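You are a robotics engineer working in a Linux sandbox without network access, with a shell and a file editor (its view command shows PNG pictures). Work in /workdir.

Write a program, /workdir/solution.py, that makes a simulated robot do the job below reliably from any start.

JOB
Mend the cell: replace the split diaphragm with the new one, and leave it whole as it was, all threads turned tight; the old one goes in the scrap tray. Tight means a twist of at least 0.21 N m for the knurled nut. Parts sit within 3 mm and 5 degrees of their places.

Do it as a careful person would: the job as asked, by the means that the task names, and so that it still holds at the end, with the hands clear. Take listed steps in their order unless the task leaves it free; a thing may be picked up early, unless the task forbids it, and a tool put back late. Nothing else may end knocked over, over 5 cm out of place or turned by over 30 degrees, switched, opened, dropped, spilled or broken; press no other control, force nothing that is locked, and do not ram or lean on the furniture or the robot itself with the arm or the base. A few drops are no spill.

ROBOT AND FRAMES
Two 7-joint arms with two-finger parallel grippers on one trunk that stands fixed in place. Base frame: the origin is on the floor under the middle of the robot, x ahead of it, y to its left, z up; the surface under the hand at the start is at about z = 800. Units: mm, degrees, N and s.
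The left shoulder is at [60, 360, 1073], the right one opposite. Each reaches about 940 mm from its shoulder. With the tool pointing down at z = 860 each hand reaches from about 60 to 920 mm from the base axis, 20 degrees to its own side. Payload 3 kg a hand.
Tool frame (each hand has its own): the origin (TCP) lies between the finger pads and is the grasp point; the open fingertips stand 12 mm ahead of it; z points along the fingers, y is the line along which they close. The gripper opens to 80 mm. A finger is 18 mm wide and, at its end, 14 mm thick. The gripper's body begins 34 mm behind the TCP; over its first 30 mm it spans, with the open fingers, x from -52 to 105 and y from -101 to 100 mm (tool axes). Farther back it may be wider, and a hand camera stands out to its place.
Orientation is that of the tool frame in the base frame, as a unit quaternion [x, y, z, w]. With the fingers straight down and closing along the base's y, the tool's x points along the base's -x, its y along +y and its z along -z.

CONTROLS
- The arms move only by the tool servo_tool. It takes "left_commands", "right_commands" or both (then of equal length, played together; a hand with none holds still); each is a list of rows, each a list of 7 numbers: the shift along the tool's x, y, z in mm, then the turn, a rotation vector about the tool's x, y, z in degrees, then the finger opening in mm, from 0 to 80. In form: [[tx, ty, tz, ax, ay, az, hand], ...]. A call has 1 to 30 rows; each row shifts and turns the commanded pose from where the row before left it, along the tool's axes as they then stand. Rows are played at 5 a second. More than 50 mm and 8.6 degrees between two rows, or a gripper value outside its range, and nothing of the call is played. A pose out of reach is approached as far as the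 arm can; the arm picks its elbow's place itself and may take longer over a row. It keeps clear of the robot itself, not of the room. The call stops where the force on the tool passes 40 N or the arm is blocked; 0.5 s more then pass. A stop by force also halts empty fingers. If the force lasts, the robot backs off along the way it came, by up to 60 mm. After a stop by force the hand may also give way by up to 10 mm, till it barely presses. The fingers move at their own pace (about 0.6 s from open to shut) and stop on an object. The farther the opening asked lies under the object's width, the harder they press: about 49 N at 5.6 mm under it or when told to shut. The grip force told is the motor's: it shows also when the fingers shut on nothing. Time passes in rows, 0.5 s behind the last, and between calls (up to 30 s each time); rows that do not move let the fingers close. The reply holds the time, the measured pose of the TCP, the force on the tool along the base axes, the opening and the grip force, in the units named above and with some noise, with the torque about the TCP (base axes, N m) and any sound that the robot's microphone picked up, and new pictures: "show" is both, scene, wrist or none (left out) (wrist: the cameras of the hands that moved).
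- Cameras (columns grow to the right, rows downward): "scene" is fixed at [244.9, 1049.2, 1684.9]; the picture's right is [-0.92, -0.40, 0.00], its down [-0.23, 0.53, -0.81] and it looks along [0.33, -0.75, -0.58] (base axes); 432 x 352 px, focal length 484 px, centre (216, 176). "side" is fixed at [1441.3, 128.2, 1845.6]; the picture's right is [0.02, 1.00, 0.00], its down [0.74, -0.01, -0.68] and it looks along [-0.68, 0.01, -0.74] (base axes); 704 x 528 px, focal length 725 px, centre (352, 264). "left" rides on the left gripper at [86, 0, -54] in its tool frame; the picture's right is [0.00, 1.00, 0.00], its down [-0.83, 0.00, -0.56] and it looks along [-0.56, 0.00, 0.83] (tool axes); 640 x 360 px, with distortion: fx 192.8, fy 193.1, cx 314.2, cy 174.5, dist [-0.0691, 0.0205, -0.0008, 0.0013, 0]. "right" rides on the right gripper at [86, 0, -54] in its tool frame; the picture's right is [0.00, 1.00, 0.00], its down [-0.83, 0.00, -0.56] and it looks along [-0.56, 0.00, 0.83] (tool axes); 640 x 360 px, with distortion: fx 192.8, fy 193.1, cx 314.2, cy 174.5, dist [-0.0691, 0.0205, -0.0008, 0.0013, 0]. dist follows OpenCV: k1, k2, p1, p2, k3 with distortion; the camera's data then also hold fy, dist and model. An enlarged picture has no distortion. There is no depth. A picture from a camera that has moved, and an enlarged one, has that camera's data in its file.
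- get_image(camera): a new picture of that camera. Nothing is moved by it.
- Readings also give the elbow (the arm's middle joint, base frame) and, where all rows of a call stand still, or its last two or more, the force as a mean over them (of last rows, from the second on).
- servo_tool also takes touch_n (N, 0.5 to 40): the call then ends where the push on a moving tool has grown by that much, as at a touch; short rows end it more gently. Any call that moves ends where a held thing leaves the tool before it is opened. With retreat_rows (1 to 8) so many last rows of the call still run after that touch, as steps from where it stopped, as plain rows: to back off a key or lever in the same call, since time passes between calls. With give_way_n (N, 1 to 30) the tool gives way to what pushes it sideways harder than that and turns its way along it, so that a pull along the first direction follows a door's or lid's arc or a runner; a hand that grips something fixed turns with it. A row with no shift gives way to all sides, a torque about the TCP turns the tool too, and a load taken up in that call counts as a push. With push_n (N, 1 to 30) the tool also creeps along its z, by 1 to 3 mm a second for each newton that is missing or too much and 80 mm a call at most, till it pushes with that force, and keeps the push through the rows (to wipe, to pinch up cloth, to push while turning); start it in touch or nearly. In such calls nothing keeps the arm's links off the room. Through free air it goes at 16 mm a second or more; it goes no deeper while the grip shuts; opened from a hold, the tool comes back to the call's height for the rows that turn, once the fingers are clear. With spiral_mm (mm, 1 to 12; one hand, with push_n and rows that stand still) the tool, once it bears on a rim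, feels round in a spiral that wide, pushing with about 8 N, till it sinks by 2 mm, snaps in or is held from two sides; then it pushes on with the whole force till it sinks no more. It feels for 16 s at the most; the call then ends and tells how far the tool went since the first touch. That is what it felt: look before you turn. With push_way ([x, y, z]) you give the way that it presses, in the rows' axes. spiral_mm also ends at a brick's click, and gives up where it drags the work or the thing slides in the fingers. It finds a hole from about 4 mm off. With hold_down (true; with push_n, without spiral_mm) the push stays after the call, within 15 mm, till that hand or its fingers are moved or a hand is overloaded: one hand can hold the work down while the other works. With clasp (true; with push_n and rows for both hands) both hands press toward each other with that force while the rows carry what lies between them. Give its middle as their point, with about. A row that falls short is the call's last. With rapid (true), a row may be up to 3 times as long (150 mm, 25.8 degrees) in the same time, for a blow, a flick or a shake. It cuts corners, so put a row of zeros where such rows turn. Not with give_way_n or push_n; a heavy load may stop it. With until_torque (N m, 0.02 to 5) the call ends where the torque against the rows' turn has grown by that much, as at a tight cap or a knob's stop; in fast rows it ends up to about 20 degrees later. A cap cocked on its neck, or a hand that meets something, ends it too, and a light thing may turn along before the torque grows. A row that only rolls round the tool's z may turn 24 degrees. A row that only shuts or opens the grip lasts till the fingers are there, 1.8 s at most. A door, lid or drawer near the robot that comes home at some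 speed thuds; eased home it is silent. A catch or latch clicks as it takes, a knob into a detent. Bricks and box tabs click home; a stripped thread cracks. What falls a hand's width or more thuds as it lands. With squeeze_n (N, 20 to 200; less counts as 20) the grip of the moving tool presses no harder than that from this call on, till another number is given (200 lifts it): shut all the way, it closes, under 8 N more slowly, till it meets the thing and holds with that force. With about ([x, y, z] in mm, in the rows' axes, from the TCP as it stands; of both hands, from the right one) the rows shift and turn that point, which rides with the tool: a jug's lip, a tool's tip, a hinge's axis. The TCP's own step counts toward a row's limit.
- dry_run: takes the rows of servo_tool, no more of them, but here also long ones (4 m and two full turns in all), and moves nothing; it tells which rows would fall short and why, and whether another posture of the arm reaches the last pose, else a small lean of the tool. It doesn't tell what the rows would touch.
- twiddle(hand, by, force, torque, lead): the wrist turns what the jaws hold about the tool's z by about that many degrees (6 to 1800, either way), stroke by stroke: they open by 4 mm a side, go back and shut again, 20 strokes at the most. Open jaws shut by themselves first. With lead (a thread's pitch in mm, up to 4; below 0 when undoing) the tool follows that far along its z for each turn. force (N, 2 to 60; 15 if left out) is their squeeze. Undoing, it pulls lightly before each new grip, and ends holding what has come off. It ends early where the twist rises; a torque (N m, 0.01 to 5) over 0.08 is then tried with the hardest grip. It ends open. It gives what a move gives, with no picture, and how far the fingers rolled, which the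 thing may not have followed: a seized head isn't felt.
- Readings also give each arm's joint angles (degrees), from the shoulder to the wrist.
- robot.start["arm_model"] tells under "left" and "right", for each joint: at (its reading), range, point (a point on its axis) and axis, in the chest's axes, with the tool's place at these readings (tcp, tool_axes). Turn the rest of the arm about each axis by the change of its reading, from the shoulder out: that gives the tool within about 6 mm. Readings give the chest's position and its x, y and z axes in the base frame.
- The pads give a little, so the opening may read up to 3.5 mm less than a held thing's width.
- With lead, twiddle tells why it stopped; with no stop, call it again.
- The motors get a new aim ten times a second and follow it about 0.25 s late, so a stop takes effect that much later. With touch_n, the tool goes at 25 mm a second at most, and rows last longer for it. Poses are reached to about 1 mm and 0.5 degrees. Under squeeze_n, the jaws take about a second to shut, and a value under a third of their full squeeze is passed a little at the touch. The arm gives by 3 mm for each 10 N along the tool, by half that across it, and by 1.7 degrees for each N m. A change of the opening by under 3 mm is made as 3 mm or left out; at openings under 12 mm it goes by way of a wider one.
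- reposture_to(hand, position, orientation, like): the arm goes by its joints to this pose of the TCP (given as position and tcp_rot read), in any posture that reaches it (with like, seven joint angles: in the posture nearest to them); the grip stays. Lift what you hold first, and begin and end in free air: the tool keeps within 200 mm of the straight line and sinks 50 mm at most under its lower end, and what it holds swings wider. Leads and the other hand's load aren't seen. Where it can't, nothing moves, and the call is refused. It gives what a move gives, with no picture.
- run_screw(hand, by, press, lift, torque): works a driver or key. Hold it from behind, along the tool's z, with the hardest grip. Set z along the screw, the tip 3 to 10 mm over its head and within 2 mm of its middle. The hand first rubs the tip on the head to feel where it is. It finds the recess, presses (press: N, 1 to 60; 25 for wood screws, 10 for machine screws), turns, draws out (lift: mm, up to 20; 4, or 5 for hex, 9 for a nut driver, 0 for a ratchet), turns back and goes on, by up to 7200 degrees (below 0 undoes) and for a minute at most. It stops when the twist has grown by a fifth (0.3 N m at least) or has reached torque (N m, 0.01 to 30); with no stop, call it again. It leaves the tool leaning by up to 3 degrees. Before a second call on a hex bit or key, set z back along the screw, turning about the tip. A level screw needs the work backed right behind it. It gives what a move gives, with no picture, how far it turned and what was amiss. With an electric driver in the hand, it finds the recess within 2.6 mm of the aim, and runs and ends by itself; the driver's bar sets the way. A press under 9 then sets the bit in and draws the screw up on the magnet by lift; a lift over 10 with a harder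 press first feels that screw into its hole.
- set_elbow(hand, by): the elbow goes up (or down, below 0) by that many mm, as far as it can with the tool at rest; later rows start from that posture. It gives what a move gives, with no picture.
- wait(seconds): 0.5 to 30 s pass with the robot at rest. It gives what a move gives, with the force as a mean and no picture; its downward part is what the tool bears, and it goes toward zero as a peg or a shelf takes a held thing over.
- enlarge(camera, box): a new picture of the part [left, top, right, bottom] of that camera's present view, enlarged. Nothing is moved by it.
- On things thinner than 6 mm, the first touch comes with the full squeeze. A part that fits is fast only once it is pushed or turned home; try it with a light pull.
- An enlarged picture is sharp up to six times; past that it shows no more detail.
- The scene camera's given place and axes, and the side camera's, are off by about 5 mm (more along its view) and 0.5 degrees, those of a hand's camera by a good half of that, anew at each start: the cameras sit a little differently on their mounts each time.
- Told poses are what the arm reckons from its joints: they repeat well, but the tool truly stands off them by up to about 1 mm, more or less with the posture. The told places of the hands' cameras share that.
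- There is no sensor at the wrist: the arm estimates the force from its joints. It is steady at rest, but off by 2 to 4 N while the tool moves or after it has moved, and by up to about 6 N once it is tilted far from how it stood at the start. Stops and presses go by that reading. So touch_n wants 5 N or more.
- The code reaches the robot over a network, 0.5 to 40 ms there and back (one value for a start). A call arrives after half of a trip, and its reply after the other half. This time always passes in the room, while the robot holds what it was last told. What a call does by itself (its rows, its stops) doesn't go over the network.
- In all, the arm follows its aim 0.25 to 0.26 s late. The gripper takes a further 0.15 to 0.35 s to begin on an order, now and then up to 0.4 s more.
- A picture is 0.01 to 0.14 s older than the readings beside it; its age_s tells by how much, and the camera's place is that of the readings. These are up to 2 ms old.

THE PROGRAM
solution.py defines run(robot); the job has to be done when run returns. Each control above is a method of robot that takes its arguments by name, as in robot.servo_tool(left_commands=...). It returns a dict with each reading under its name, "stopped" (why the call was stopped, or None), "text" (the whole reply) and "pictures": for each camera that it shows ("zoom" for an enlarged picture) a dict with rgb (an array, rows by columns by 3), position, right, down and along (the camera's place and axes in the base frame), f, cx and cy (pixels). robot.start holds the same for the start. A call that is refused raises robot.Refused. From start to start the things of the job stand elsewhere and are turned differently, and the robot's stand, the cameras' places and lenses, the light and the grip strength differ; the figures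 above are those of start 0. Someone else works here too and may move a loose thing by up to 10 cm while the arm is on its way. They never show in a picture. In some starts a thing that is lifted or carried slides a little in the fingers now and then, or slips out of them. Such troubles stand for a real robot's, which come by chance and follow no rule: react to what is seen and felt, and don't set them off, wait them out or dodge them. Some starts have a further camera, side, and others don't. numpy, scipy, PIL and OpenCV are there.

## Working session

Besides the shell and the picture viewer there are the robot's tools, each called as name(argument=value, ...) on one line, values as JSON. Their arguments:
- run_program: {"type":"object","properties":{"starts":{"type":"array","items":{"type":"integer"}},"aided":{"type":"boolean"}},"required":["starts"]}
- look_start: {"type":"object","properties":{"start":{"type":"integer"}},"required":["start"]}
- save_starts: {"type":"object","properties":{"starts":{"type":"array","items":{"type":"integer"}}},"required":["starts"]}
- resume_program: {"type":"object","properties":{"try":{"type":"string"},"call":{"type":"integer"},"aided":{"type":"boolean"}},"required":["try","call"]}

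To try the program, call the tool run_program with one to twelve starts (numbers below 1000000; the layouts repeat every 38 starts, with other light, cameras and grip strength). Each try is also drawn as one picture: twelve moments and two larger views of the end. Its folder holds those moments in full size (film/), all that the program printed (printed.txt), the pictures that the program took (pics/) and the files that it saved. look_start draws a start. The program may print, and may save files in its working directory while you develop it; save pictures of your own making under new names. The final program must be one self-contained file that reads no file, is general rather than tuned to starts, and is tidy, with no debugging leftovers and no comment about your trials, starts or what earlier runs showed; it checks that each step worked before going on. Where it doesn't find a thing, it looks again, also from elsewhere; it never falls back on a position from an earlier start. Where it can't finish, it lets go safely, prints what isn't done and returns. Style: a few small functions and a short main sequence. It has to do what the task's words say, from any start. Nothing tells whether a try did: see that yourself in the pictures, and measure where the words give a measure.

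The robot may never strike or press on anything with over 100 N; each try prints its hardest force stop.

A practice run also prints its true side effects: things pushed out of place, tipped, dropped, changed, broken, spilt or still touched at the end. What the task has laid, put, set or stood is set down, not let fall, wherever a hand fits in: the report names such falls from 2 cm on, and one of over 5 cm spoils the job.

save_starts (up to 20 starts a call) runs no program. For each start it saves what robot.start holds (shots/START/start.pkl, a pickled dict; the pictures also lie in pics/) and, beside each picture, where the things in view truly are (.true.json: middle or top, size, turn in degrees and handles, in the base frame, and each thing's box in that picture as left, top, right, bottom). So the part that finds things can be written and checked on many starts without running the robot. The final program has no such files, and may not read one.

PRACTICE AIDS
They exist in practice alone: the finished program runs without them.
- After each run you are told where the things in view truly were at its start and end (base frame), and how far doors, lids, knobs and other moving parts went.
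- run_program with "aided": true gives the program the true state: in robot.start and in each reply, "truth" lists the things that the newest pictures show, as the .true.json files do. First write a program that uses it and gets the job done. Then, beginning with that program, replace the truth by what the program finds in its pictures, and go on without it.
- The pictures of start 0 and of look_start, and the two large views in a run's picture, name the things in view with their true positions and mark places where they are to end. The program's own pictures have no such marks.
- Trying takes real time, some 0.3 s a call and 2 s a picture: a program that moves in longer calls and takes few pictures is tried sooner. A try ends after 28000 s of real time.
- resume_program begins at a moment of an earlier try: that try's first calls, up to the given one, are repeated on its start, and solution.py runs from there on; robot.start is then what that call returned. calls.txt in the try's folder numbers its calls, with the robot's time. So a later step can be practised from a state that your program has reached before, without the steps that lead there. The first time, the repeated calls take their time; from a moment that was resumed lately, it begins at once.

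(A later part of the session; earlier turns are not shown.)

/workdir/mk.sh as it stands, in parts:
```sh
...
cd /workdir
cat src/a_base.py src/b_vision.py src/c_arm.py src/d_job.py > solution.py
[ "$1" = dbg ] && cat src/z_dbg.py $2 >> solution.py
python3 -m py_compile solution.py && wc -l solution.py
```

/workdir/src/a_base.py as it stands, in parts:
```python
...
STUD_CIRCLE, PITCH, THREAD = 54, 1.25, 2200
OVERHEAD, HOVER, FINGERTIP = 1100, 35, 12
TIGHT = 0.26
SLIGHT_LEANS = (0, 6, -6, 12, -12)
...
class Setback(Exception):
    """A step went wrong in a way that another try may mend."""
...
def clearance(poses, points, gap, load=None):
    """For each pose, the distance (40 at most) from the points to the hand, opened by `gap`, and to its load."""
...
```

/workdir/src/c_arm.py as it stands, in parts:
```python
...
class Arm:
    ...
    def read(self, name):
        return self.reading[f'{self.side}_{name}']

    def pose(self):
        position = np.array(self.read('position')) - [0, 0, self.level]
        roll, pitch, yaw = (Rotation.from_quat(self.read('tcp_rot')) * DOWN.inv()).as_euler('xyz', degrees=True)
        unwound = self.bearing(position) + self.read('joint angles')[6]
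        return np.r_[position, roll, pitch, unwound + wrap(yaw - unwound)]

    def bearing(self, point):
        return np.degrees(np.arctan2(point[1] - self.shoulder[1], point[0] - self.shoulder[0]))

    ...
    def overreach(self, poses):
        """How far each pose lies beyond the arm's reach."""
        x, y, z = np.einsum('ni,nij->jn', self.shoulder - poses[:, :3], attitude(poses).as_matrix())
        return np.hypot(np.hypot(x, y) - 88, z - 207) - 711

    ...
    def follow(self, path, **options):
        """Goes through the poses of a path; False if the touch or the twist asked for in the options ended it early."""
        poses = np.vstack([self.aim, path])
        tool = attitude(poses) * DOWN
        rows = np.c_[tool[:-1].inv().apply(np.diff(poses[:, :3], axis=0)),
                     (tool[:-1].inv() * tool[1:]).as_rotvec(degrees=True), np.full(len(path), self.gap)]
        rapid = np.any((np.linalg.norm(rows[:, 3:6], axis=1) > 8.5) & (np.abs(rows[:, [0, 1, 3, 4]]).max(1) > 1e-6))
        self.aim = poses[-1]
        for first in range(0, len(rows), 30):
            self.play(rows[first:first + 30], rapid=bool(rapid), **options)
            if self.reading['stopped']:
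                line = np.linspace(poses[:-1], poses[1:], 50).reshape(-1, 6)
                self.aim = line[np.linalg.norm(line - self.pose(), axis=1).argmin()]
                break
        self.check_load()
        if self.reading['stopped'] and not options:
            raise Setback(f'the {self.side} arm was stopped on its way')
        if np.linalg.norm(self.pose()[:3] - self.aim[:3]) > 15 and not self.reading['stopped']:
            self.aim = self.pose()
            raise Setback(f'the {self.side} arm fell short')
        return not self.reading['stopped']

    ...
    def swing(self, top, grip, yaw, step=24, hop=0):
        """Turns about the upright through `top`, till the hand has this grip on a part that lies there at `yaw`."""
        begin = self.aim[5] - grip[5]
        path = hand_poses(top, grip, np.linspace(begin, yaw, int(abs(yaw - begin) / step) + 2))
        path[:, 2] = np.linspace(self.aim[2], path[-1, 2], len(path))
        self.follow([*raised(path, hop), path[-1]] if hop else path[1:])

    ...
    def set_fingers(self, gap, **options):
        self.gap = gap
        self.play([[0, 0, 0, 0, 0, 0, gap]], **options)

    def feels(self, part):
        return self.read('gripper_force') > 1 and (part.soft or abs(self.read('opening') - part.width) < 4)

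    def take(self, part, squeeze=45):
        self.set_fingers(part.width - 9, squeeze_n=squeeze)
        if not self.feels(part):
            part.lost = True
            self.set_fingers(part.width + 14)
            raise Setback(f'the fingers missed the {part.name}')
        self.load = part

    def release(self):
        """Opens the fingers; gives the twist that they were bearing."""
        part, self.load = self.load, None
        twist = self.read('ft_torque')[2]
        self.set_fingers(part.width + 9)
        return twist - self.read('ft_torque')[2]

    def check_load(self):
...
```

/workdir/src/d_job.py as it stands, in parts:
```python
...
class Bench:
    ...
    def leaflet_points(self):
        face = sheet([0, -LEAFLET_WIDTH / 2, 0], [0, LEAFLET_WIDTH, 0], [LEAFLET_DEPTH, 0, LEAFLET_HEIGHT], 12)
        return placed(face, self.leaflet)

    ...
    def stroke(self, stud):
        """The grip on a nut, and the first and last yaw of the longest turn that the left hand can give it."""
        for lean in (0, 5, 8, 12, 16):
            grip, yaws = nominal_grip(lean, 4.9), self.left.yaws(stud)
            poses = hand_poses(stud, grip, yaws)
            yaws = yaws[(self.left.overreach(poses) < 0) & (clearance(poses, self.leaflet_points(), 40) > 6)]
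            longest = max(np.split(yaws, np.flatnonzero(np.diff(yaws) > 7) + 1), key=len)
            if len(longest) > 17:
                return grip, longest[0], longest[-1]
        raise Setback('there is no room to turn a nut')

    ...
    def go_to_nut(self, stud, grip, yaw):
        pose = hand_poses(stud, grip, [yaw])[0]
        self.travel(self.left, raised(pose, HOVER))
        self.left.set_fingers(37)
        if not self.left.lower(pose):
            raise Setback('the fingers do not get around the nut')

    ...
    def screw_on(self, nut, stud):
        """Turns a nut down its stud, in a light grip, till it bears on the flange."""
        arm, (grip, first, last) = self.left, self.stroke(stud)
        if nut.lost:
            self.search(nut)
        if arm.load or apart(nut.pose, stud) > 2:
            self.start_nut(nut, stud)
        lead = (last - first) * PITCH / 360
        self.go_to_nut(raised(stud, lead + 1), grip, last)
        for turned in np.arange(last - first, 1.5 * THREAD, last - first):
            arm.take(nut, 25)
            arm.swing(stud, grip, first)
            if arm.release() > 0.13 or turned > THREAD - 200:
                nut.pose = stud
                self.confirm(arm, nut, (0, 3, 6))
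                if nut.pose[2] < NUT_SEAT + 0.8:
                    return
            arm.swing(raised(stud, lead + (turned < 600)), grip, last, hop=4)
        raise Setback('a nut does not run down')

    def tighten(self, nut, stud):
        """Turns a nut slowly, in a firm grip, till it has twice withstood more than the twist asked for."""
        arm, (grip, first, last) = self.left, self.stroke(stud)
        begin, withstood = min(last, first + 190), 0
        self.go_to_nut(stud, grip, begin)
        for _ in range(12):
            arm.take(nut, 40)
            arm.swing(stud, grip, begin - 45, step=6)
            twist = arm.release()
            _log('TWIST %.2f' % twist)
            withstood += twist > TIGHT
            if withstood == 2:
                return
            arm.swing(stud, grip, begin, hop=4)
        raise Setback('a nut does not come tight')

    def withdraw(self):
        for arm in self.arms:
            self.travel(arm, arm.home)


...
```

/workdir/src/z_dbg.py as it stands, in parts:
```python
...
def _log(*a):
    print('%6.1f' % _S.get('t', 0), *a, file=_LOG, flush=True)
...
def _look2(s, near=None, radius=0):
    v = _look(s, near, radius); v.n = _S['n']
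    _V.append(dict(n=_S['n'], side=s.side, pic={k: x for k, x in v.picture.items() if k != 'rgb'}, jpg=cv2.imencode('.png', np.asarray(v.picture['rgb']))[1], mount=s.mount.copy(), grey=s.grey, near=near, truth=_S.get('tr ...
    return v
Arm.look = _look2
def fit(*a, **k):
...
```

```bash
cd /workdir && python3 - <<'EOF'
import re
p='src/d_job.py'; s=open(p).read()
a=s.index("    def tighten("); b=s.index("    def withdraw(")
s=s[:a]+'''    def tighten(self, nut, stud):
        """Turns a nut in small steps, in a firm grip, and checks the twist that it withstood over three of them."""
        arm, (grip, first, last) = self.left, self.stroke(stud)
        begin, twists = min(last, first + 190), [0, 0]
        self.go_to_nut(stud, grip, begin)
        arm.take(nut)
        for yaw in begin - np.arange(3, 100, 3):
            arm.swing(stud, grip, yaw)
            twists.append(arm.twist())
            if np.mean(twists[-3:]) > TIGHT_ENOUGH:
                break
        arm.release()
        _log('TWIST', np.array(twists), arm.twist(), np.convolve(twists, np.ones(3) / 3).max() - arm.twist())
        if np.convolve(twists, np.ones(3) / 3).max() - arm.twist() < TIGHT:
            raise Setback('a nut does not come tight')

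'''+s[b:]
s=s.replace('''            arm.swing(stud, grip, first)
            if arm.release() > 0.13 or turned > THREAD - 200:''','''            arm.swing(stud, grip, first)
            twist = arm.twist()
            arm.release()
            if twist - arm.twist() > 0.13 or turned > THREAD - 200:''')
s=s.replace("(self.left.overreach(poses) < 0) & (clearance(poses, self.leaflet_points(), 40) > 6)","(self.left.overreach(poses) < -4) & (clearance(poses, self.leaflet_points(), 40) > 6)")
open(p,'w').write(s)
p='src/c_arm.py'; s=open(p).read()
s=s.replace('''        """Opens the fingers; gives the twist that they were bearing."""
        part, self.load = self.load, None
        twist = self.read('ft_torque')[2]
        self.set_fingers(part.width + 9)
        return twist - self.read('ft_torque')[2]
''','''        part, self.load = self.load, None
        self.set_fingers(part.width + 9)
''')
s=s.replace('''    def pose(self):''','''    def twist(self):
        return self.read('ft_torque')[2]

    def pose(self):''')
s=s.replace("self.read('gripper_force') > 1 and","self.read('gripper_force') > 0.6 and")
s=s.replace("self.set_fingers(part.width - 9, squeeze_n=squeeze)","self.set_fingers(part.width - (2.5 if part.soft else 9), squeeze_n=squeeze)")
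s=s.replace("False if the touch or the twist asked for in the options ended it early","False if the touch asked for in the options ended it early")
open(p,'w').write(s)
p='src/a_base.py'; s=open(p).read()
s=s.replace("TIGHT = 0.26","TIGHT, TIGHT_ENOUGH = 0.3, 0.5   # N m, with a margin for the noise of the readings")
open(p,'w').write(s)
p='src/z_dbg.py'; s=open(p).read()
s=s.replace("    return v\nArm.look","    if _S.get('bench') and any(p.lost for p in _S['bench'].parts): _log('TRUTH', [(t['name'][:9], t['centre'], t['tilt'], t['yaw']) for t in _S.get('truth') or [] if 'centre' in t and any(p.lost and p.name.split()[-1] in t['name'] for p in _S['bench'].parts)])\n    return v\nArm.look")
open(p,'w').write(s)
EOF
./mk.sh dbg; cat mock.py; cat off.py vw.py
```

```text
1071 solution.py
import pickle,json,glob,sys,time,numpy as np,traceback
np.set_printoptions(suppress=True, precision=1, linewidth=200)
exec(''.join(open('src/'+f).read() for f in ('a_base.py','b_vision.py','c_arm.py','d_job.py')))
LEAF={0:(863,263,-1),1:(834,115,-6),2:(907,318,-2),4:(805,-140,-1),5:(870,-65,-19),6:(894,287,-7),7:(934,270,11),8:(832,10,0),9:(949,9,4),12:(737,131,3),21:(858,184,-4),25:(843,181,-12)}
class Mock:
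    class Refused(Exception): pass
    def __init__(s,start):
        s.start=start; s.r={k:v for k,v in start.items() if k!='pictures'}; s.t=0; s.worst=(99,)
    def servo_tool(s,rapid=False,**k):
        h='left' if 'left_commands' in k else 'right'; rows=np.array(k[h+'_commands']); assert len(rows)<=30
        p=np.array(s.r[h+'_position']); R=Rotation.from_quat(s.r[h+'_tcp_rot']); s.r=dict(s.r); arm=getattr(s.bench,h)
        j=list(s.r[h+'_joint angles']); poses=[]
        for r in rows:
            pure=np.abs(r[[0,1,3,4]]).max()<1e-6
            assert np.linalg.norm(r[:3])<=50 and np.linalg.norm(r[3:6])<=(25.8 if rapid else 24.001 if pure else 8.6),r
            b0=arm.bearing(p); y0=(R*DOWN.inv()).as_euler('xyz',degrees=True)[2]
            p=p+R.apply(r[:3]); R=R*Rotation.from_rotvec(r[3:6],degrees=True); e=(R*DOWN.inv()).as_euler('xyz',degrees=True)
            j[6]+=wrap(e[2]-y0)-wrap(arm.bearing(p)-b0); poses.append(np.r_[p,e])
            assert -205<j[6]<112,j
        poses=np.array(poses); s.over=max(getattr(s,'over',-99),arm.overreach(poses).max())
        if s.bench.leaflet is not None: s.worst=min(s.worst,(clearance(poses,s.bench.leaflet_points(),rows[-1,6]).min(),s.step))
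        s.t+=len(rows)*.2+.5+(.7 if len(rows)==1 else 0)
        s.r.update({h+'_position':p,h+'_tcp_rot':R.as_quat(),h+'_joint angles':j,'stopped':'x' if k.get('until_torque')==TIGHT else None})
        if rows[-1,6]>0: s.r[h+'_opening']=rows[-1,6]
        return s.r
def press(s,pose,force): s.move(pose,step=2,touch_n=force); return 0
def take(s,part,sq=45): s.set_fingers(0); s.load=part
Arm.feels=lambda s,p:True
Arm.untwist=lambda s:None
Arm.press,Arm.take=press,take
Arm.look=lambda s,*a:None
sight=lambda v,part,near,*a,**k: near.copy()
_pick=Bench.pick
def pick(s,part,arm,grip):
    _pick(s,part,arm,grip)
    if 'dia' in part.name or grip[4]: s.out.append('%s:%s%d@%d'%(part.name[:3],arm.side[0],-grip[4],arm.aim[5]-arm.bearing(arm.aim)))
Bench.pick=pick
for st in [int(a) for a in sys.argv[1:]] or range(38):
    d=pickle.load(open(f'shots/{st}/start.pkl','rb')); T={}
    for f in glob.glob(f'shots/{st}/pics/*.true.json'):
        for t in json.load(open(f))['things']:
            if 'centre' in t: T[t['name']]=t
    if st==20: T['split diaphragm']=dict(centre=(748,233),yaw=-90)
    if st==24: T['scrap tray']=dict(centre=(700,-90),yaw=-90)
    rb=Mock(d); b=rb.bench=Bench(rb); b.out=[]; t0=time.time()
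    c=T['split diaphragm']; cell=level_pose(c['centre'],886,c['yaw']+90); tray=level_pose(T['scrap tray']['centre'],830,T['scrap tray']['yaw']+90); new=T['new diaphragm']['centre']
    lf=LEAF.get(st,(max(cell[0]+110,new[0]+50 if abs(new[1]-cell[1]-100)<260 else 0),cell[1]+100,0))
    def fc():
        b.cell=cell
        for nut,top in zip(b.nuts,three_around(cell)): nut.pose=level_pose(top,886)
        b.flange.pose,b.old.pose=b.seat(879),b.seat(858)
    def fs(): b.tray=tray; b.leaflet=level_pose(lf,800,lf[2]); b.new.pose=level_pose(new,811); b.travel(b.right,b.vantage(b.right,cell,960))
    b.find_cell,b.find_surroundings=fc,fs; sight_tray=lambda v,c:tray
    try:
        for rb.step,step in plan(b):
            step()
            if rb.step=='lift the flange off': parks=[tuple((p.pose[:2]-cell[:2]).round().astype(int).tolist()) for p in b.parts[:4]]; pickle.dump([p.pose for p in b.parts[:4]],open(f'/tmp/park{st}.pkl','wb'))
        b.withdraw()
        print(st,'ok t=%d'%rb.t,b.out,[(int(-g[4]),int(l-f)) for g,f,l in (b.stroke(n.pose) for n in b.nuts) if l-f<270],'over %.0f'%rb.over,'leaf %.0f'%rb.worst[0],rb.worst[1:],parks,'%.0fs'%(time.time()-t0),flush=True)
    except Setback as e: print(st,'FAIL',rb.step,e,b.out,flush=True)
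import pickle,sys,numpy as np
np.set_printoptions(suppress=True, precision=2, linewidth=220)
exec(''.join(open('/workdir/src/'+f).read() for f in ('a_base.py','b_vision.py')))
def load(run):
    V=pickle.load(open(f'/workdir/runs/{run}/views.pkl','rb'))
    for v in V: v['view']=View({**v['pic'],'rgb':cv2.imdecode(v['jpg'],1)},v['mount'],v['grey'])
    return V
def draw(view,edges,name=None):
    im=np.ascontiguousarray(view.picture['rgb'][...,::-1]).copy()
    for p in view.project(edges[:,0]): cv2.circle(im,(int(round(p[0]*16)),int(round(p[1]*16))),16,(0,255,0),-1,cv2.LINE_AA,4)
    if name: cv2.imwrite(name,im)
    return im
# python3 vw.py RUN n1 n2 ... : montage of saved views with the best fit drawn
exec(open('/workdir/off.py').read())
V=load(sys.argv[1]); ims=[]
mk={'nut':make_nut(),'flange':make_flange()}
for v in V:
    if str(v['n']) in sys.argv[2:]:
        view=v['view']; e=[np.zeros((0,2,3))]
        for name,near,a,k,r,best in v['sights']:
            p=best[0]; part=mk.get(name) or make_diaphragm(name,BLACK,False)
            e.append(placed(outline(part,np.degrees(np.arctan2(*(view.eye-p[:3])[1::-1]))-p[5])*[1,k.get('oval',1),1],p))
        e=np.vstack(e); im=draw(view,e) if len(e) else np.ascontiguousarray(view.picture['rgb'][...,::-1])
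        im=cv2.resize(im,(640,360)); cv2.putText(im,str(v['n']),(5,20),0,0.7,(0,255,255),2); ims.append(im)
c=min(len(ims),2 if len(ims)<5 else 3)
while len(ims)%c: ims.append(ims[0]*0)
cv2.imwrite('/tmp/m.png',np.vstack([np.hstack(ims[i:i+c]) for i in range(0,len(ims),c)]))
```

```bash
cd /workdir && python3 - <<'EOF'
s=open('mock.py').read()
s=s.replace("Arm.untwist=lambda s:None","Arm.untwist=lambda s:None\nArm.twist=lambda s: 0.6*bool(s.load)\n_log=lambda *a:None")
open('mock.py','w').write(s)
EOF
(python3 mock.py $(seq 0 18) > /tmp/m1.txt 2>&1 &) ; timeout 560 python3 mock.py $(seq 19 37) > /tmp/m2.txt 2>&1; sleep 5; cat /tmp/m1.txt /tmp/m2.txt | cut -c1-200
```

```text
0 ok t=366 ['spl:l0@12', 'new:l-6@-53'] [] over -0 leaf 20 ('fit the new diaphragm',) [(-90, 150), (-140, 100), (-20, 150), (-140, 240)] 4s
1 ok t=382 ['spl:r0@24', 'new:l-6@-41'] [] over -25 leaf 40 ('find the tray and the new diaphragm',) [(-80, 150), (-10, 150), (-60, 220), (40, 240)] 3s
2 ok t=366 ['spl:l12@-42', 'new:l0@48'] [] over -0 leaf 40 ('find the tray and the new diaphragm',) [(-90, 140), (-160, 140), (-90, 210), (10, 180)] 3s
3 ok t=383 ['spl:r0@24', 'new:l0@-18'] [] over -8 leaf 12 ('screw a nut on',) [(-90, 150), (-20, 150), (-70, 220), (-180, 0)] 3s
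4 ok t=382 ['spl:r0@24', 'new:l0@0'] [] over -1 leaf 40 ('find the tray and the new diaphragm',) [(-100, 150), (-30, 150), (-140, 90), (-70, 250)] 3s
5 ok t=381 ['spl:r0@23', 'new:l0@30'] [] over -1 leaf 40 ('find the tray and the new diaphragm',) [(-90, 150), (-140, 100), (-20, 150), (-110, 250)] 3s
6 ok t=366 ['spl:l0@12', 'new:l0@0'] [] over -1 leaf 40 ('find the tray and the new diaphragm',) [(-90, 150), (-20, 150), (-90, 220), (10, 250)] 3s
7 ok t=365 ['spl:l0@12', 'new:l12@0'] [] over -0 leaf 40 ('find the tray and the new diaphragm',) [(-90, 140), (-160, 140), (-90, 210), (10, 180)] 3s
8 ok t=381 ['spl:r0@18', 'new:l0@36'] [] over -0 leaf 37 ('fit the new diaphragm',) [(-60, 150), (-50, 220), (10, 150), (50, 250)] 3s
9 ok t=399 ['spl:r6@24', 'new:r0@0', 'new:l0@0', 'nut:l8@0'] [(8, 120)] over -0 leaf 40 ('find the tray and the new diaphragm',) [(-90, 150), (-140, 100), (-20, 150), (-140, 240)] 4s
10 ok t=384 ['spl:r0@30', 'new:l-12@-186'] [] over -0 leaf 4 ('fit the new diaphragm',) [(-80, 150), (-10, 150), (-60, 220), (40, 240)] 3s
11 ok t=382 ['spl:r6@24', 'new:l0@-36'] [] over -0 leaf 12 ('screw a nut on',) [(-90, 150), (-150, 110), (-20, 150), (-110, 250)] 3s
12 ok t=367 ['spl:l0@30', 'new:l0@6'] [] over -27 leaf 9 ('screw a nut on',) [(-60, 150), (-40, 220), (10, 150), (-20, 320)] 4s
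13 ok t=407 ['spl:r0@24', 'new:r6@12', 'new:l0@0'] [] over -0 leaf 12 ('screw a nut on',) [(-90, 150), (-20, 150), (-90, 220), (10, 250)] 4s
14 ok t=366 ['spl:l0@18', 'new:l0@0'] [] over -0 leaf 11 ('screw a nut on',) [(-60, 150), (-70, 220), (10, 150), (20, 270)] 3s
15 ok t=382 ['spl:r0@24', 'new:l0@24'] [] over -26 leaf 12 ('screw a nut on',) [(-50, 150), (-30, 220), (20, 150), (-10, 320)] 3s
16 ok t=366 ['spl:l0@18', 'new:l0@0'] [] over -1 leaf 12 ('screw a nut on',) [(-70, 150), (-70, 220), (0, 150), (20, 270)] 3s
17 ok t=365 ['spl:l0@12', 'new:l0@-90'] [] over -1 leaf 12 ('screw a nut on',) [(-90, 140), (-160, 140), (-90, 210), (10, 180)] 3s
18 ok t=366 ['spl:l0@24', 'new:l0@-78'] [] over -0 leaf 12 ('screw a nut on',) [(-90, 140), (-90, 210), (-20, 150), (10, 250)] 3s
19 ok t=369 ['spl:l0@18', 'new:l-12@-155'] [] over -0 leaf 12 ('screw a nut on',) [(-90, 150), (-20, 150), (-90, 220), (10, 250)] 4s
20 ok t=365 ['spl:l12@-48', 'new:l0@84'] [] over -1 leaf 8 ('scrap the split diaphragm',) [(-90, 150), (-140, 100), (-20, 150), (-140, 240)] 4s
21 ok t=382 ['spl:r0@24', 'new:l0@0'] [] over -0 leaf 40 ('find the tray and the new diaphragm',) [(-90, 150), (-20, 150), (-80, 220), (20, 250)] 3s
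22 ok t=367 ['spl:l0@24', 'new:l0@0'] [] over -4 leaf 11 ('screw a nut on',) [(-70, 150), (-50, 220), (0, 150), (-30, 320)] 3s
23 ok t=367 ['spl:l0@18', 'new:l-12@-77'] [] over -0 leaf 9 ('fit the new diaphragm',) [(-30, 150), (-40, 220), (30, 190), (-60, 320)] 3s
24 ok t=365 ['spl:l0@12', 'new:l0@0'] [] over -0 leaf 11 ('screw a nut on',) [(-90, 140), (-160, 140), (-90, 210), (10, 180)] 3s
25 ok t=368 ['spl:l0@12', 'new:l0@6'] [] over -0 leaf 40 ('find the tray and the new diaphragm',) [(-90, 150), (-20, 150), (-90, 220), (10, 250)] 3s
26 ok t=380 ['spl:r0@24', 'new:l0@0'] [] over -1 leaf 12 ('screw a nut on',) [(-60, 140), (-50, 210), (10, 150), (-30, 310)] 4s
27 ok t=405 ['spl:r0@30', 'new:r12@54', 'new:l0@0'] [] over -0 leaf 16 ('fit the new diaphragm',) [(-90, 150), (-150, 110), (-20, 150), (-140, 240)] 4s
28 ok t=382 ['spl:r0@18', 'new:l0@0'] [] over -0 leaf 12 ('screw a nut on',) [(-100, 150), (-30, 150), (-90, 220), (10, 250)] 3s
29 ok t=404 ['spl:l0@12', 'spl:r0@0', 'new:l0@-36'] [] over -0 leaf 12 ('undo a nut',) [(-90, 150), (-140, 100), (-20, 150), (-140, 240)] 4s
30 ok t=380 ['spl:r0@18', 'new:l0@24'] [] over 2 leaf 12 ('screw a nut on',) [(-100, 150), (-30, 150), (-140, 90), (-80, 250)] 3s
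31 ok t=382 ['spl:r0@24', 'new:l6@12'] [] over -1 leaf 12 ('screw a nut on',) [(-80, 160), (-10, 150), (-140, 70), (-30, 250)] 3s
32 ok t=405 ['spl:l0@24', 'new:r12@36', 'new:l0@0'] [] over -0 leaf 12 ('screw a nut on',) [(-90, 140), (-160, 140), (-90, 210), (10, 180)] 4s
33 ok t=382 ['spl:r0@24', 'new:l0@12'] [] over -11 leaf 28 ('fit the new diaphragm',) [(-80, 150), (-10, 150), (-60, 220), (40, 240)] 3s
34 ok t=368 ['spl:l0@12', 'new:l0@0'] [] over -0 leaf 12 ('screw a nut on',) [(-60, 150), (-60, 220), (10, 150), (-80, 320)] 3s
35 ok t=367 ['spl:l0@12', 'new:l0@90'] [] over -1 leaf 12 ('screw a nut on',) [(-80, 150), (-10, 150), (-70, 220), (20, 270)] 3s
36 ok t=364 ['spl:l0@-23', 'new:l0@18'] [] over -10 leaf 28 ('fit the new diaphragm',) [(-90, 140), (-80, 210), (-20, 150), (-180, 20)] 4s
37 ok t=376 ['spl:r0@24', 'new:l0@36', 'nut:l12@-6'] [(12, 120)] over -1 leaf 19 ('screw a nut on',) [(-100, 150), (-30, 150), (-140, 90), (-80, 250)] 4s
```

run_program(starts=[75,47,45,46,50,57,65,67,70,71,74,76], aided=true)

```text
start 75: the program ran to its end; ended at 944 s after 565 calls; force stops 1, the hardest at 53 N; side effects: none; picture: runs/018_start75/film.png
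truly, at the start (base frame, mm): new diaphragm middle [604.0, -85.0, 805.0], turned -174.0 degrees; clamp flange middle [745.0, -5.0, 869.0], turned -96.0 degrees; knurled nut middle [786.0, -9.0, 876.0], turned -96.0 degrees; knurled nut middle [700.0, -47.0, 876.0], turned -96.0 degrees; knurled nut middle [711.0, 46.0, 876.0], turned -96.0 degrees; split diaphragm middle [732.0, -3.0, 852.0], turned -96.0 degrees; scrap tray top [704.0, -287.0, 803.0], turned 12.0 degrees; scrap tray middle [704.0, -287.0, 815.0], turned 12.0 degrees
truly, at the end (base frame, mm): new diaphragm middle [732.0, -3.0, 852.0], turned 126.0 degrees; clamp flange middle [745.0, -5.0, 869.0], turned -96.0 degrees; knurled nut middle [786.0, -9.0, 876.0], turned 13.0 degrees; knurled nut middle [700.0, -47.0, 876.0], turned -71.0 degrees; knurled nut middle [711.0, 46.0, 876.0], turned -73.0 degrees; split diaphragm middle [705.0, -286.0, 809.0], turned -172.0 degrees; scrap tray top [704.0, -286.0, 803.0], turned 12.0 degrees; retest tray middle [591.0, -636.0, 817.0], turned -98.0 degrees
truly, parts that move: lab balance tare button slides from 0 (shut) to 2 (open) mm: -0 at the start, -0 to -0 on the way, -0 at the end
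Trying again: the fingers missed the nut.
The cell is mended.

start 47: the program ran to its end; ended at 966 s after 561 calls; force stops 1, the hardest at 40 N; side effects: none; picture: runs/018_start47/film.png
truly, at the start (base frame, mm): new diaphragm middle [784.0, -139.0, 805.0], turned 30.0 degrees; clamp flange middle [763.0, 44.0, 869.0], turned -93.0 degrees; knurled nut middle [804.0, 42.0, 876.0], turned -93.0 degrees; knurled nut middle [720.0, -1.0, 876.0], turned -93.0 degrees; knurled nut middle [725.0, 93.0, 876.0], turned -93.0 degrees; split diaphragm middle [750.0, 45.0, 852.0], turned -93.0 degrees; scrap tray top [712.0, -284.0, 803.0], turned -93.0 degrees; scrap tray middle [712.0, -284.0, 815.0], turned -93.0 degrees; retest tray middle [644.0, -596.0, 817.0], turned -95.0 degrees
truly, at the end (base frame, mm): new diaphragm middle [750.0, 45.0, 852.0], turned 30.0 degrees; clamp flange middle [763.0, 43.0, 869.0], turned -93.0 degrees; knurled nut middle [804.0, 42.0, 876.0], turned 16.0 degrees; knurled nut middle [720.0, -1.0, 876.0], turned -66.0 degrees; knurled nut middle [725.0, 93.0, 876.0], turned -61.0 degrees; split diaphragm middle [712.0, -282.0, 809.0], turned -99.0 degrees; scrap tray top [712.0, -284.0, 803.0], turned -93.0 degrees; retest tray middle [644.0, -596.0, 817.0], turned -95.0 degrees
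truly, parts that move: lab balance tare button slides from 0 (shut) to 2 (open) mm: -0 at the start, -0 to -0 on the way, -0 at the end
Trying again: the fingers missed the nut.
Trying again: the nut does not come free.
The cell is mended.

start 45: the program ran to its end; ended at 790 s after 436 calls; force stops 0; side effects: none; picture: runs/018_start45/film.png
truly, at the start (base frame, mm): new diaphragm middle [864.0, 149.0, 805.0], turned 16.0 degrees; clamp flange middle [796.0, 294.0, 869.0], turned -83.0 degrees; knurled nut middle [836.0, 299.0, 876.0], turned -83.0 degrees; knurled nut middle [761.0, 243.0, 876.0], turned -83.0 degrees; knurled nut middle [750.0, 336.0, 876.0], turned -83.0 degrees; split diaphragm middle [782.0, 293.0, 852.0], turned -83.0 degrees; scrap tray top [692.0, 34.0, 803.0], turned -20.0 degrees; scrap tray middle [692.0, 34.0, 815.0], turned -20.0 degrees; retest tray middle [791.0, -356.0, 817.0], turned -85.0 degrees
truly, at the end (base frame, mm): new diaphragm middle [782.0, 293.0, 852.0], turned -21.0 degrees; clamp flange middle [795.0, 294.0, 869.0], turned -83.0 degrees; knurled nut middle [836.0, 299.0, 876.0], turned -49.0 degrees; knurled nut middle [761.0, 243.0, 876.0], turned -41.0 degrees; knurled nut middle [750.0, 336.0, 876.0], turned -53.0 degrees; split diaphragm middle [693.0, 34.0, 809.0], turned -147.0 degrees; scrap tray top [693.0, 34.0, 803.0], turned -20.0 degrees
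The cell is mended.

start 46: the program ran to its end; ended at 503 s after 241 calls; force stops 0; side effects: none; picture: runs/018_start46/film.png
truly, at the start (base frame, mm): new diaphragm middle [760.0, 81.0, 805.0], turned 66.0 degrees; clamp flange middle [655.0, 111.0, 869.0], turned -90.0 degrees; knurled nut middle [695.0, 111.0, 876.0], turned -90.0 degrees; knurled nut middle [614.0, 64.0, 876.0], turned -90.0 degrees; knurled nut middle [615.0, 158.0, 876.0], turned -90.0 degrees; split diaphragm middle [641.0, 111.0, 852.0], turned -90.0 degrees; scrap tray top [620.0, -219.0, 803.0], turned -90.0 degrees; scrap tray middle [620.0, -219.0, 815.0], turned -90.0 degrees; leaflet middle [926.0, 10.0, 933.0], turned -90.0 degrees
truly, at the end (base frame, mm): new diaphragm middle [760.0, 81.0, 805.0], turned 66.0 degrees; clamp flange middle [704.0, 361.0, 810.0], turned -91.0 degrees; knurled nut middle [581.0, 260.0, 810.0], turned -147.0 degrees; knurled nut middle [649.0, 260.0, 810.0], turned -164.0 degrees; knurled nut middle [591.0, 331.0, 810.0], turned -121.0 degrees; split diaphragm middle [624.0, -101.0, 805.0], turned -117.0 degrees; scrap tray top [620.0, -219.0, 803.0], turned -90.0 degrees; retest tray middle [569.0, -534.0, 817.0], turned -92.0 degrees
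Trying again: the split diaphragm slipped out of the fingers.
Trying again: the fingers missed the split diaphragm.
Trying again: the fingers missed the split diaphragm.
Trying again: the fingers missed the split diaphragm.
Not done: scrap the split diaphragm, and all steps after it (the fingers missed the split diaphragm).

start 50: the program ran to its end; ended at 926 s after 546 calls; force stops 0; side effects: none; picture: runs/018_start50/film.png
truly, at the start (base frame, mm): new diaphragm middle [667.0, -98.0, 805.0], turned 60.0 degrees; clamp flange middle [645.0, 67.0, 869.0], turned -87.0 degrees; knurled nut middle [686.0, 69.0, 876.0], turned -87.0 degrees; knurled nut middle [607.0, 18.0, 876.0], turned -87.0 degrees; knurled nut middle [603.0, 112.0, 876.0], turned -87.0 degrees; split diaphragm middle [632.0, 66.0, 852.0], turned -87.0 degrees; scrap tray top [506.0, -115.0, 803.0], turned 64.0 degrees; scrap tray middle [506.0, -115.0, 815.0], turned 64.0 degrees; leaflet middle [832.0, 136.0, 933.0], turned -87.0 degrees
truly, at the end (base frame, mm): new diaphragm middle [633.0, 66.0, 852.0], turned -22.0 degrees; clamp flange middle [645.0, 67.0, 869.0], turned -88.0 degrees; knurled nut middle [686.0, 69.0, 876.0], turned -81.0 degrees; knurled nut middle [607.0, 18.0, 876.0], turned -61.0 degrees; knurled nut middle [603.0, 112.0, 876.0], turned -65.0 degrees; split diaphragm middle [505.0, -114.0, 809.0], turned -119.0 degrees; scrap tray top [506.0, -115.0, 803.0], turned 64.0 degrees; retest tray middle [590.0, -581.0, 817.0], turned -89.0 degrees
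Trying again: the new diaphragm slipped out of the fingers.
Trying again: the new diaphragm does not sit right.
The cell is mended.

start 57: the program ran to its end; ended at 786 s after 439 calls; force stops 0; side effects: none; picture: runs/018_start57/film.png
truly, at the start (base frame, mm): new diaphragm middle [806.0, -14.0, 805.0], turned 27.0 degrees; clamp flange middle [725.0, 160.0, 869.0], turned -89.0 degrees; knurled nut middle [766.0, 161.0, 876.0], turned -89.0 degrees; knurled nut middle [686.0, 113.0, 876.0], turned -89.0 degrees; knurled nut middle [684.0, 206.0, 876.0], turned -89.0 degrees; split diaphragm middle [712.0, 160.0, 852.0], turned -89.0 degrees; scrap tray top [663.0, -60.0, 803.0], turned 159.0 degrees; scrap tray middle [663.0, -60.0, 815.0], turned 159.0 degrees; retest tray middle [654.0, -486.0, 817.0], turned -91.0 degrees
truly, at the end (base frame, mm): new diaphragm middle [712.0, 161.0, 852.0], turned -9.0 degrees; clamp flange middle [726.0, 160.0, 869.0], turned -89.0 degrees; knurled nut middle [766.0, 161.0, 876.0], turned -70.0 degrees; knurled nut middle [686.0, 113.0, 876.0], turned -71.0 degrees; knurled nut middle [684.0, 206.0, 876.0], turned -53.0 degrees; split diaphragm middle [663.0, -60.0, 809.0], turned -149.0 degrees; scrap tray top [663.0, -60.0, 803.0], turned 159.0 degrees; retest tray middle [654.0, -486.0, 817.0], turned -91.0 degrees
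The cell is mended.

start 65: the program ran to its end; ended at 504 s after 244 calls; force stops 0; side effects: none; picture: runs/018_start65/film.png
truly, at the start (base frame, mm): new diaphragm middle [820.0, -61.0, 805.0], turned 1.0 degrees; clamp flange middle [746.0, 68.0, 869.0], turned -88.0 degrees; knurled nut middle [787.0, 70.0, 876.0], turned -88.0 degrees; knurled nut middle [708.0, 20.0, 876.0], turned -88.0 degrees; knurled nut middle [704.0, 113.0, 876.0], turned -88.0 degrees; split diaphragm middle [733.0, 67.0, 852.0], turned -88.0 degrees; scrap tray top [726.0, -263.0, 803.0], turned -88.0 degrees; scrap tray middle [726.0, -263.0, 815.0], turned -88.0 degrees
truly, at the end (base frame, mm): new diaphragm middle [804.0, -372.0, 805.0], turned -7.0 degrees; clamp flange middle [608.0, 307.0, 810.0], turned -94.0 degrees; knurled nut middle [644.0, 216.0, 810.0], turned -132.0 degrees; knurled nut middle [713.0, 228.0, 810.0], turned -148.0 degrees; knurled nut middle [583.0, 177.0, 810.0], turned -137.0 degrees; split diaphragm middle [727.0, -263.0, 809.0], turned -94.0 degrees; scrap tray top [726.0, -263.0, 803.0], turned -88.0 degrees
truly, parts that move: lab balance tare button slides from 0 (shut) to 2 (open) mm: -0 at the start, -0 to -0 on the way, -0 at the end; lab balance side door slides from 0 (shut) to 108 (open) mm: 0 at the start, 0 to 0 on the way, 0 at the end
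Trying again: the new diaphragm slipped out of the fingers.
Trying again: the new diaphragm is not where it was expected.
Trying again: the new diaphragm is not where it was expected.
Trying again: the new diaphragm is not where it was expected.
Not done: fit the new diaphragm, and all steps after it (the new diaphragm is not where it was expected).

start 67: the program ran to its end; ended at 519 s after 256 calls; force stops 0; side effects: none; picture: runs/018_start67/film.png
truly, at the start (base frame, mm): new diaphragm middle [719.0, 19.0, 805.0], turned 24.0 degrees; clamp flange middle [766.0, 174.0, 869.0], turned -91.0 degrees; knurled nut middle [806.0, 174.0, 876.0], turned -91.0 degrees; knurled nut middle [725.0, 128.0, 876.0], turned -91.0 degrees; knurled nut middle [726.0, 222.0, 876.0], turned -91.0 degrees; split diaphragm middle [752.0, 175.0, 852.0], turned -91.0 degrees; scrap tray top [727.0, -155.0, 803.0], turned -91.0 degrees; scrap tray middle [727.0, -155.0, 815.0], turned -91.0 degrees; retest tray middle [673.0, -469.0, 817.0], turned -93.0 degrees
truly, at the end (base frame, mm): new diaphragm middle [719.0, 19.0, 805.0], turned 24.0 degrees; clamp flange middle [626.0, 416.0, 810.0], turned -82.0 degrees; knurled nut middle [661.0, 324.0, 810.0], turned -127.0 degrees; knurled nut middle [732.0, 325.0, 810.0], turned -163.0 degrees; knurled nut middle [602.0, 285.0, 810.0], turned -128.0 degrees; split diaphragm middle [498.0, 1.0, 805.0], turned -129.0 degrees; scrap tray top [727.0, -155.0, 803.0], turned -91.0 degrees; retest tray middle [673.0, -469.0, 817.0], turned -93.0 degrees
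Trying again: the fingers missed the split diaphragm.
Trying again: the fingers missed the split diaphragm.
Trying again: the fingers missed the split diaphragm.
Trying again: the fingers missed the split diaphragm.
Not done: scrap the split diaphragm, and all steps after it (the fingers missed the split diaphragm).

start 70: the program ran to its end; ended at 965 s after 527 calls; force stops 0; side effects: none; picture: runs/018_start70/film.png
truly, at the start (base frame, mm): new diaphragm middle [834.0, -62.0, 805.0], turned -133.0 degrees; clamp flange middle [755.0, 111.0, 869.0], turned -86.0 degrees; knurled nut middle [796.0, 115.0, 876.0], turned -86.0 degrees; knurled nut middle [719.0, 62.0, 876.0], turned -86.0 degrees; knurled nut middle [711.0, 155.0, 876.0], turned -86.0 degrees; split diaphragm middle [742.0, 110.0, 852.0], turned -86.0 degrees; scrap tray top [664.0, -132.0, 803.0], turned -34.0 degrees; scrap tray middle [664.0, -132.0, 815.0], turned -34.0 degrees
truly, at the end (base frame, mm): new diaphragm middle [741.0, 111.0, 852.0], turned -89.0 degrees; clamp flange middle [755.0, 112.0, 869.0], turned -86.0 degrees; knurled nut middle [796.0, 115.0, 876.0], turned -71.0 degrees; knurled nut middle [719.0, 62.0, 876.0], turned -68.0 degrees; knurled nut middle [711.0, 155.0, 876.0], turned -66.0 degrees; split diaphragm middle [665.0, -133.0, 809.0], turned -149.0 degrees; scrap tray top [665.0, -133.0, 803.0], turned -34.0 degrees
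Trying again: the nut slipped out of the fingers.
Trying again: the nut slipped out of the fingers.
Trying again: the flange slipped out of the fingers.
Trying again: the new diaphragm slipped out of the fingers.
The cell is mended.

start 71: the program ran to its end; ended at 852 s after 493 calls; force stops 0; side effects: none; picture: runs/018_start71/film.png
truly, at the start (base frame, mm): new diaphragm middle [767.0, 153.0, 805.0], turned -7.0 degrees; clamp flange middle [661.0, 60.0, 869.0], turned -90.0 degrees; knurled nut middle [702.0, 60.0, 876.0], turned -90.0 degrees; knurled nut middle [620.0, 13.0, 876.0], turned -90.0 degrees; knurled nut middle [621.0, 107.0, 876.0], turned -90.0 degrees; split diaphragm middle [648.0, 60.0, 852.0], turned -90.0 degrees; scrap tray top [626.0, -270.0, 803.0], turned -90.0 degrees; scrap tray middle [626.0, -270.0, 815.0], turned -90.0 degrees; retest tray middle [574.0, -585.0, 817.0], turned -92.0 degrees
truly, at the end (base frame, mm): new diaphragm middle [647.0, 60.0, 852.0], turned -14.0 degrees; clamp flange middle [661.0, 60.0, 869.0], turned -90.0 degrees; knurled nut middle [702.0, 60.0, 876.0], turned -74.0 degrees; knurled nut middle [620.0, 13.0, 876.0], turned -75.0 degrees; knurled nut middle [621.0, 107.0, 876.0], turned -65.0 degrees; split diaphragm middle [627.0, -270.0, 809.0], turned -99.0 degrees; scrap tray top [626.0, -270.0, 803.0], turned -90.0 degrees; retest tray middle [574.0, -585.0, 817.0], turned -92.0 degrees
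truly, parts that move: lab balance tare button slides from 0 (shut) to 2 (open) mm: -0 at the start, -0 to -0 on the way, -0 at the end
Trying again: the fingers missed the new diaphragm.
Trying again: the new diaphragm slipped out of the fingers.
The cell is mended.

start 74: the program ran to its end; ended at 560 s after 319 calls; force stops 0; side effects: none; picture: runs/018_start74/film.png
truly, at the start (base frame, mm): new diaphragm middle [774.0, 56.0, 805.0], turned -55.0 degrees; clamp flange middle [671.0, 11.0, 869.0], turned -85.0 degrees; knurled nut middle [712.0, 14.0, 876.0], turned -85.0 degrees; knurled nut middle [635.0, -39.0, 876.0], turned -85.0 degrees; knurled nut middle [627.0, 55.0, 876.0], turned -85.0 degrees; split diaphragm middle [658.0, 10.0, 852.0], turned -85.0 degrees; scrap tray top [622.0, -165.0, 803.0], turned -159.0 degrees; scrap tray middle [622.0, -165.0, 815.0], turned -159.0 degrees
truly, at the end (base frame, mm): new diaphragm middle [658.0, 10.0, 852.0], turned -108.0 degrees; clamp flange middle [671.0, 11.0, 869.0], turned -85.0 degrees; knurled nut middle [712.0, 14.0, 880.0], turned -179.0 degrees; knurled nut middle [637.0, 160.0, 810.0], turned -143.0 degrees; knurled nut middle [578.0, 219.0, 810.0], turned -109.0 degrees; split diaphragm middle [621.0, -166.0, 809.0], turned -47.0 degrees; scrap tray top [622.0, -166.0, 803.0], turned -159.0 degrees; retest tray middle [639.0, -638.0, 817.0], turned -87.0 degrees; poplin length middle [446.0, 800.0, 800.0], its own corners [[272.0, 950.0, 801.0], [307.0, 629.0, 801.0], [609.0, 655.0, 801.0], [574.0, 976.0, 801.0]], 100% lying open
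Trying again: the new diaphragm slipped out of the fingers.
Trying again: the nut slipped out of the fingers.
Trying again: the nut is not where it was expected.
Trying again: the nut slipped out of the fingers.
Trying again: the nut is not where it was expected.
Not done: screw a nut on, and all steps after it (the nut does not come free).

start 76: the program ran to its end; ended at 336 s after 240 calls; force stops 0; side effects: none; picture: runs/018_start76/film.png
truly, at the start (base frame, mm): new diaphragm middle [762.0, 31.0, 805.0], turned 168.0 degrees; clamp flange middle [742.0, 154.0, 869.0], turned -93.0 degrees; knurled nut middle [783.0, 152.0, 876.0], turned -93.0 degrees; knurled nut middle [700.0, 109.0, 876.0], turned -93.0 degrees; knurled nut middle [705.0, 203.0, 876.0], turned -93.0 degrees; split diaphragm middle [729.0, 155.0, 852.0], turned -93.0 degrees; scrap tray top [590.0, -39.0, 803.0], turned 157.0 degrees; scrap tray middle [590.0, -39.0, 815.0], turned 157.0 degrees; retest tray middle [624.0, -486.0, 817.0], turned -95.0 degrees
truly, at the end (base frame, mm): new diaphragm middle [762.0, 31.0, 805.0], turned 168.0 degrees; clamp flange middle [742.0, 154.0, 869.0], turned -93.0 degrees; knurled nut middle [638.0, 305.0, 810.0], turned -129.0 degrees; knurled nut middle [700.0, 109.0, 876.0], turned -93.0 degrees; knurled nut middle [459.0, 323.0, 813.0], turned -117.0 degrees; split diaphragm middle [729.0, 155.0, 852.0], turned -93.0 degrees; scrap tray top [590.0, -39.0, 803.0], turned 157.0 degrees; retest tray middle [624.0, -486.0, 817.0], turned -95.0 degrees
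Trying again: the nut slipped out of the fingers.
Trying again: the nut is nowhere to be seen.
Trying again: the nut is nowhere to be seen.
Trying again: no hand gets at the nut.
Not done: lay the nut aside, and all steps after it (the nut is nowhere to be seen).
```

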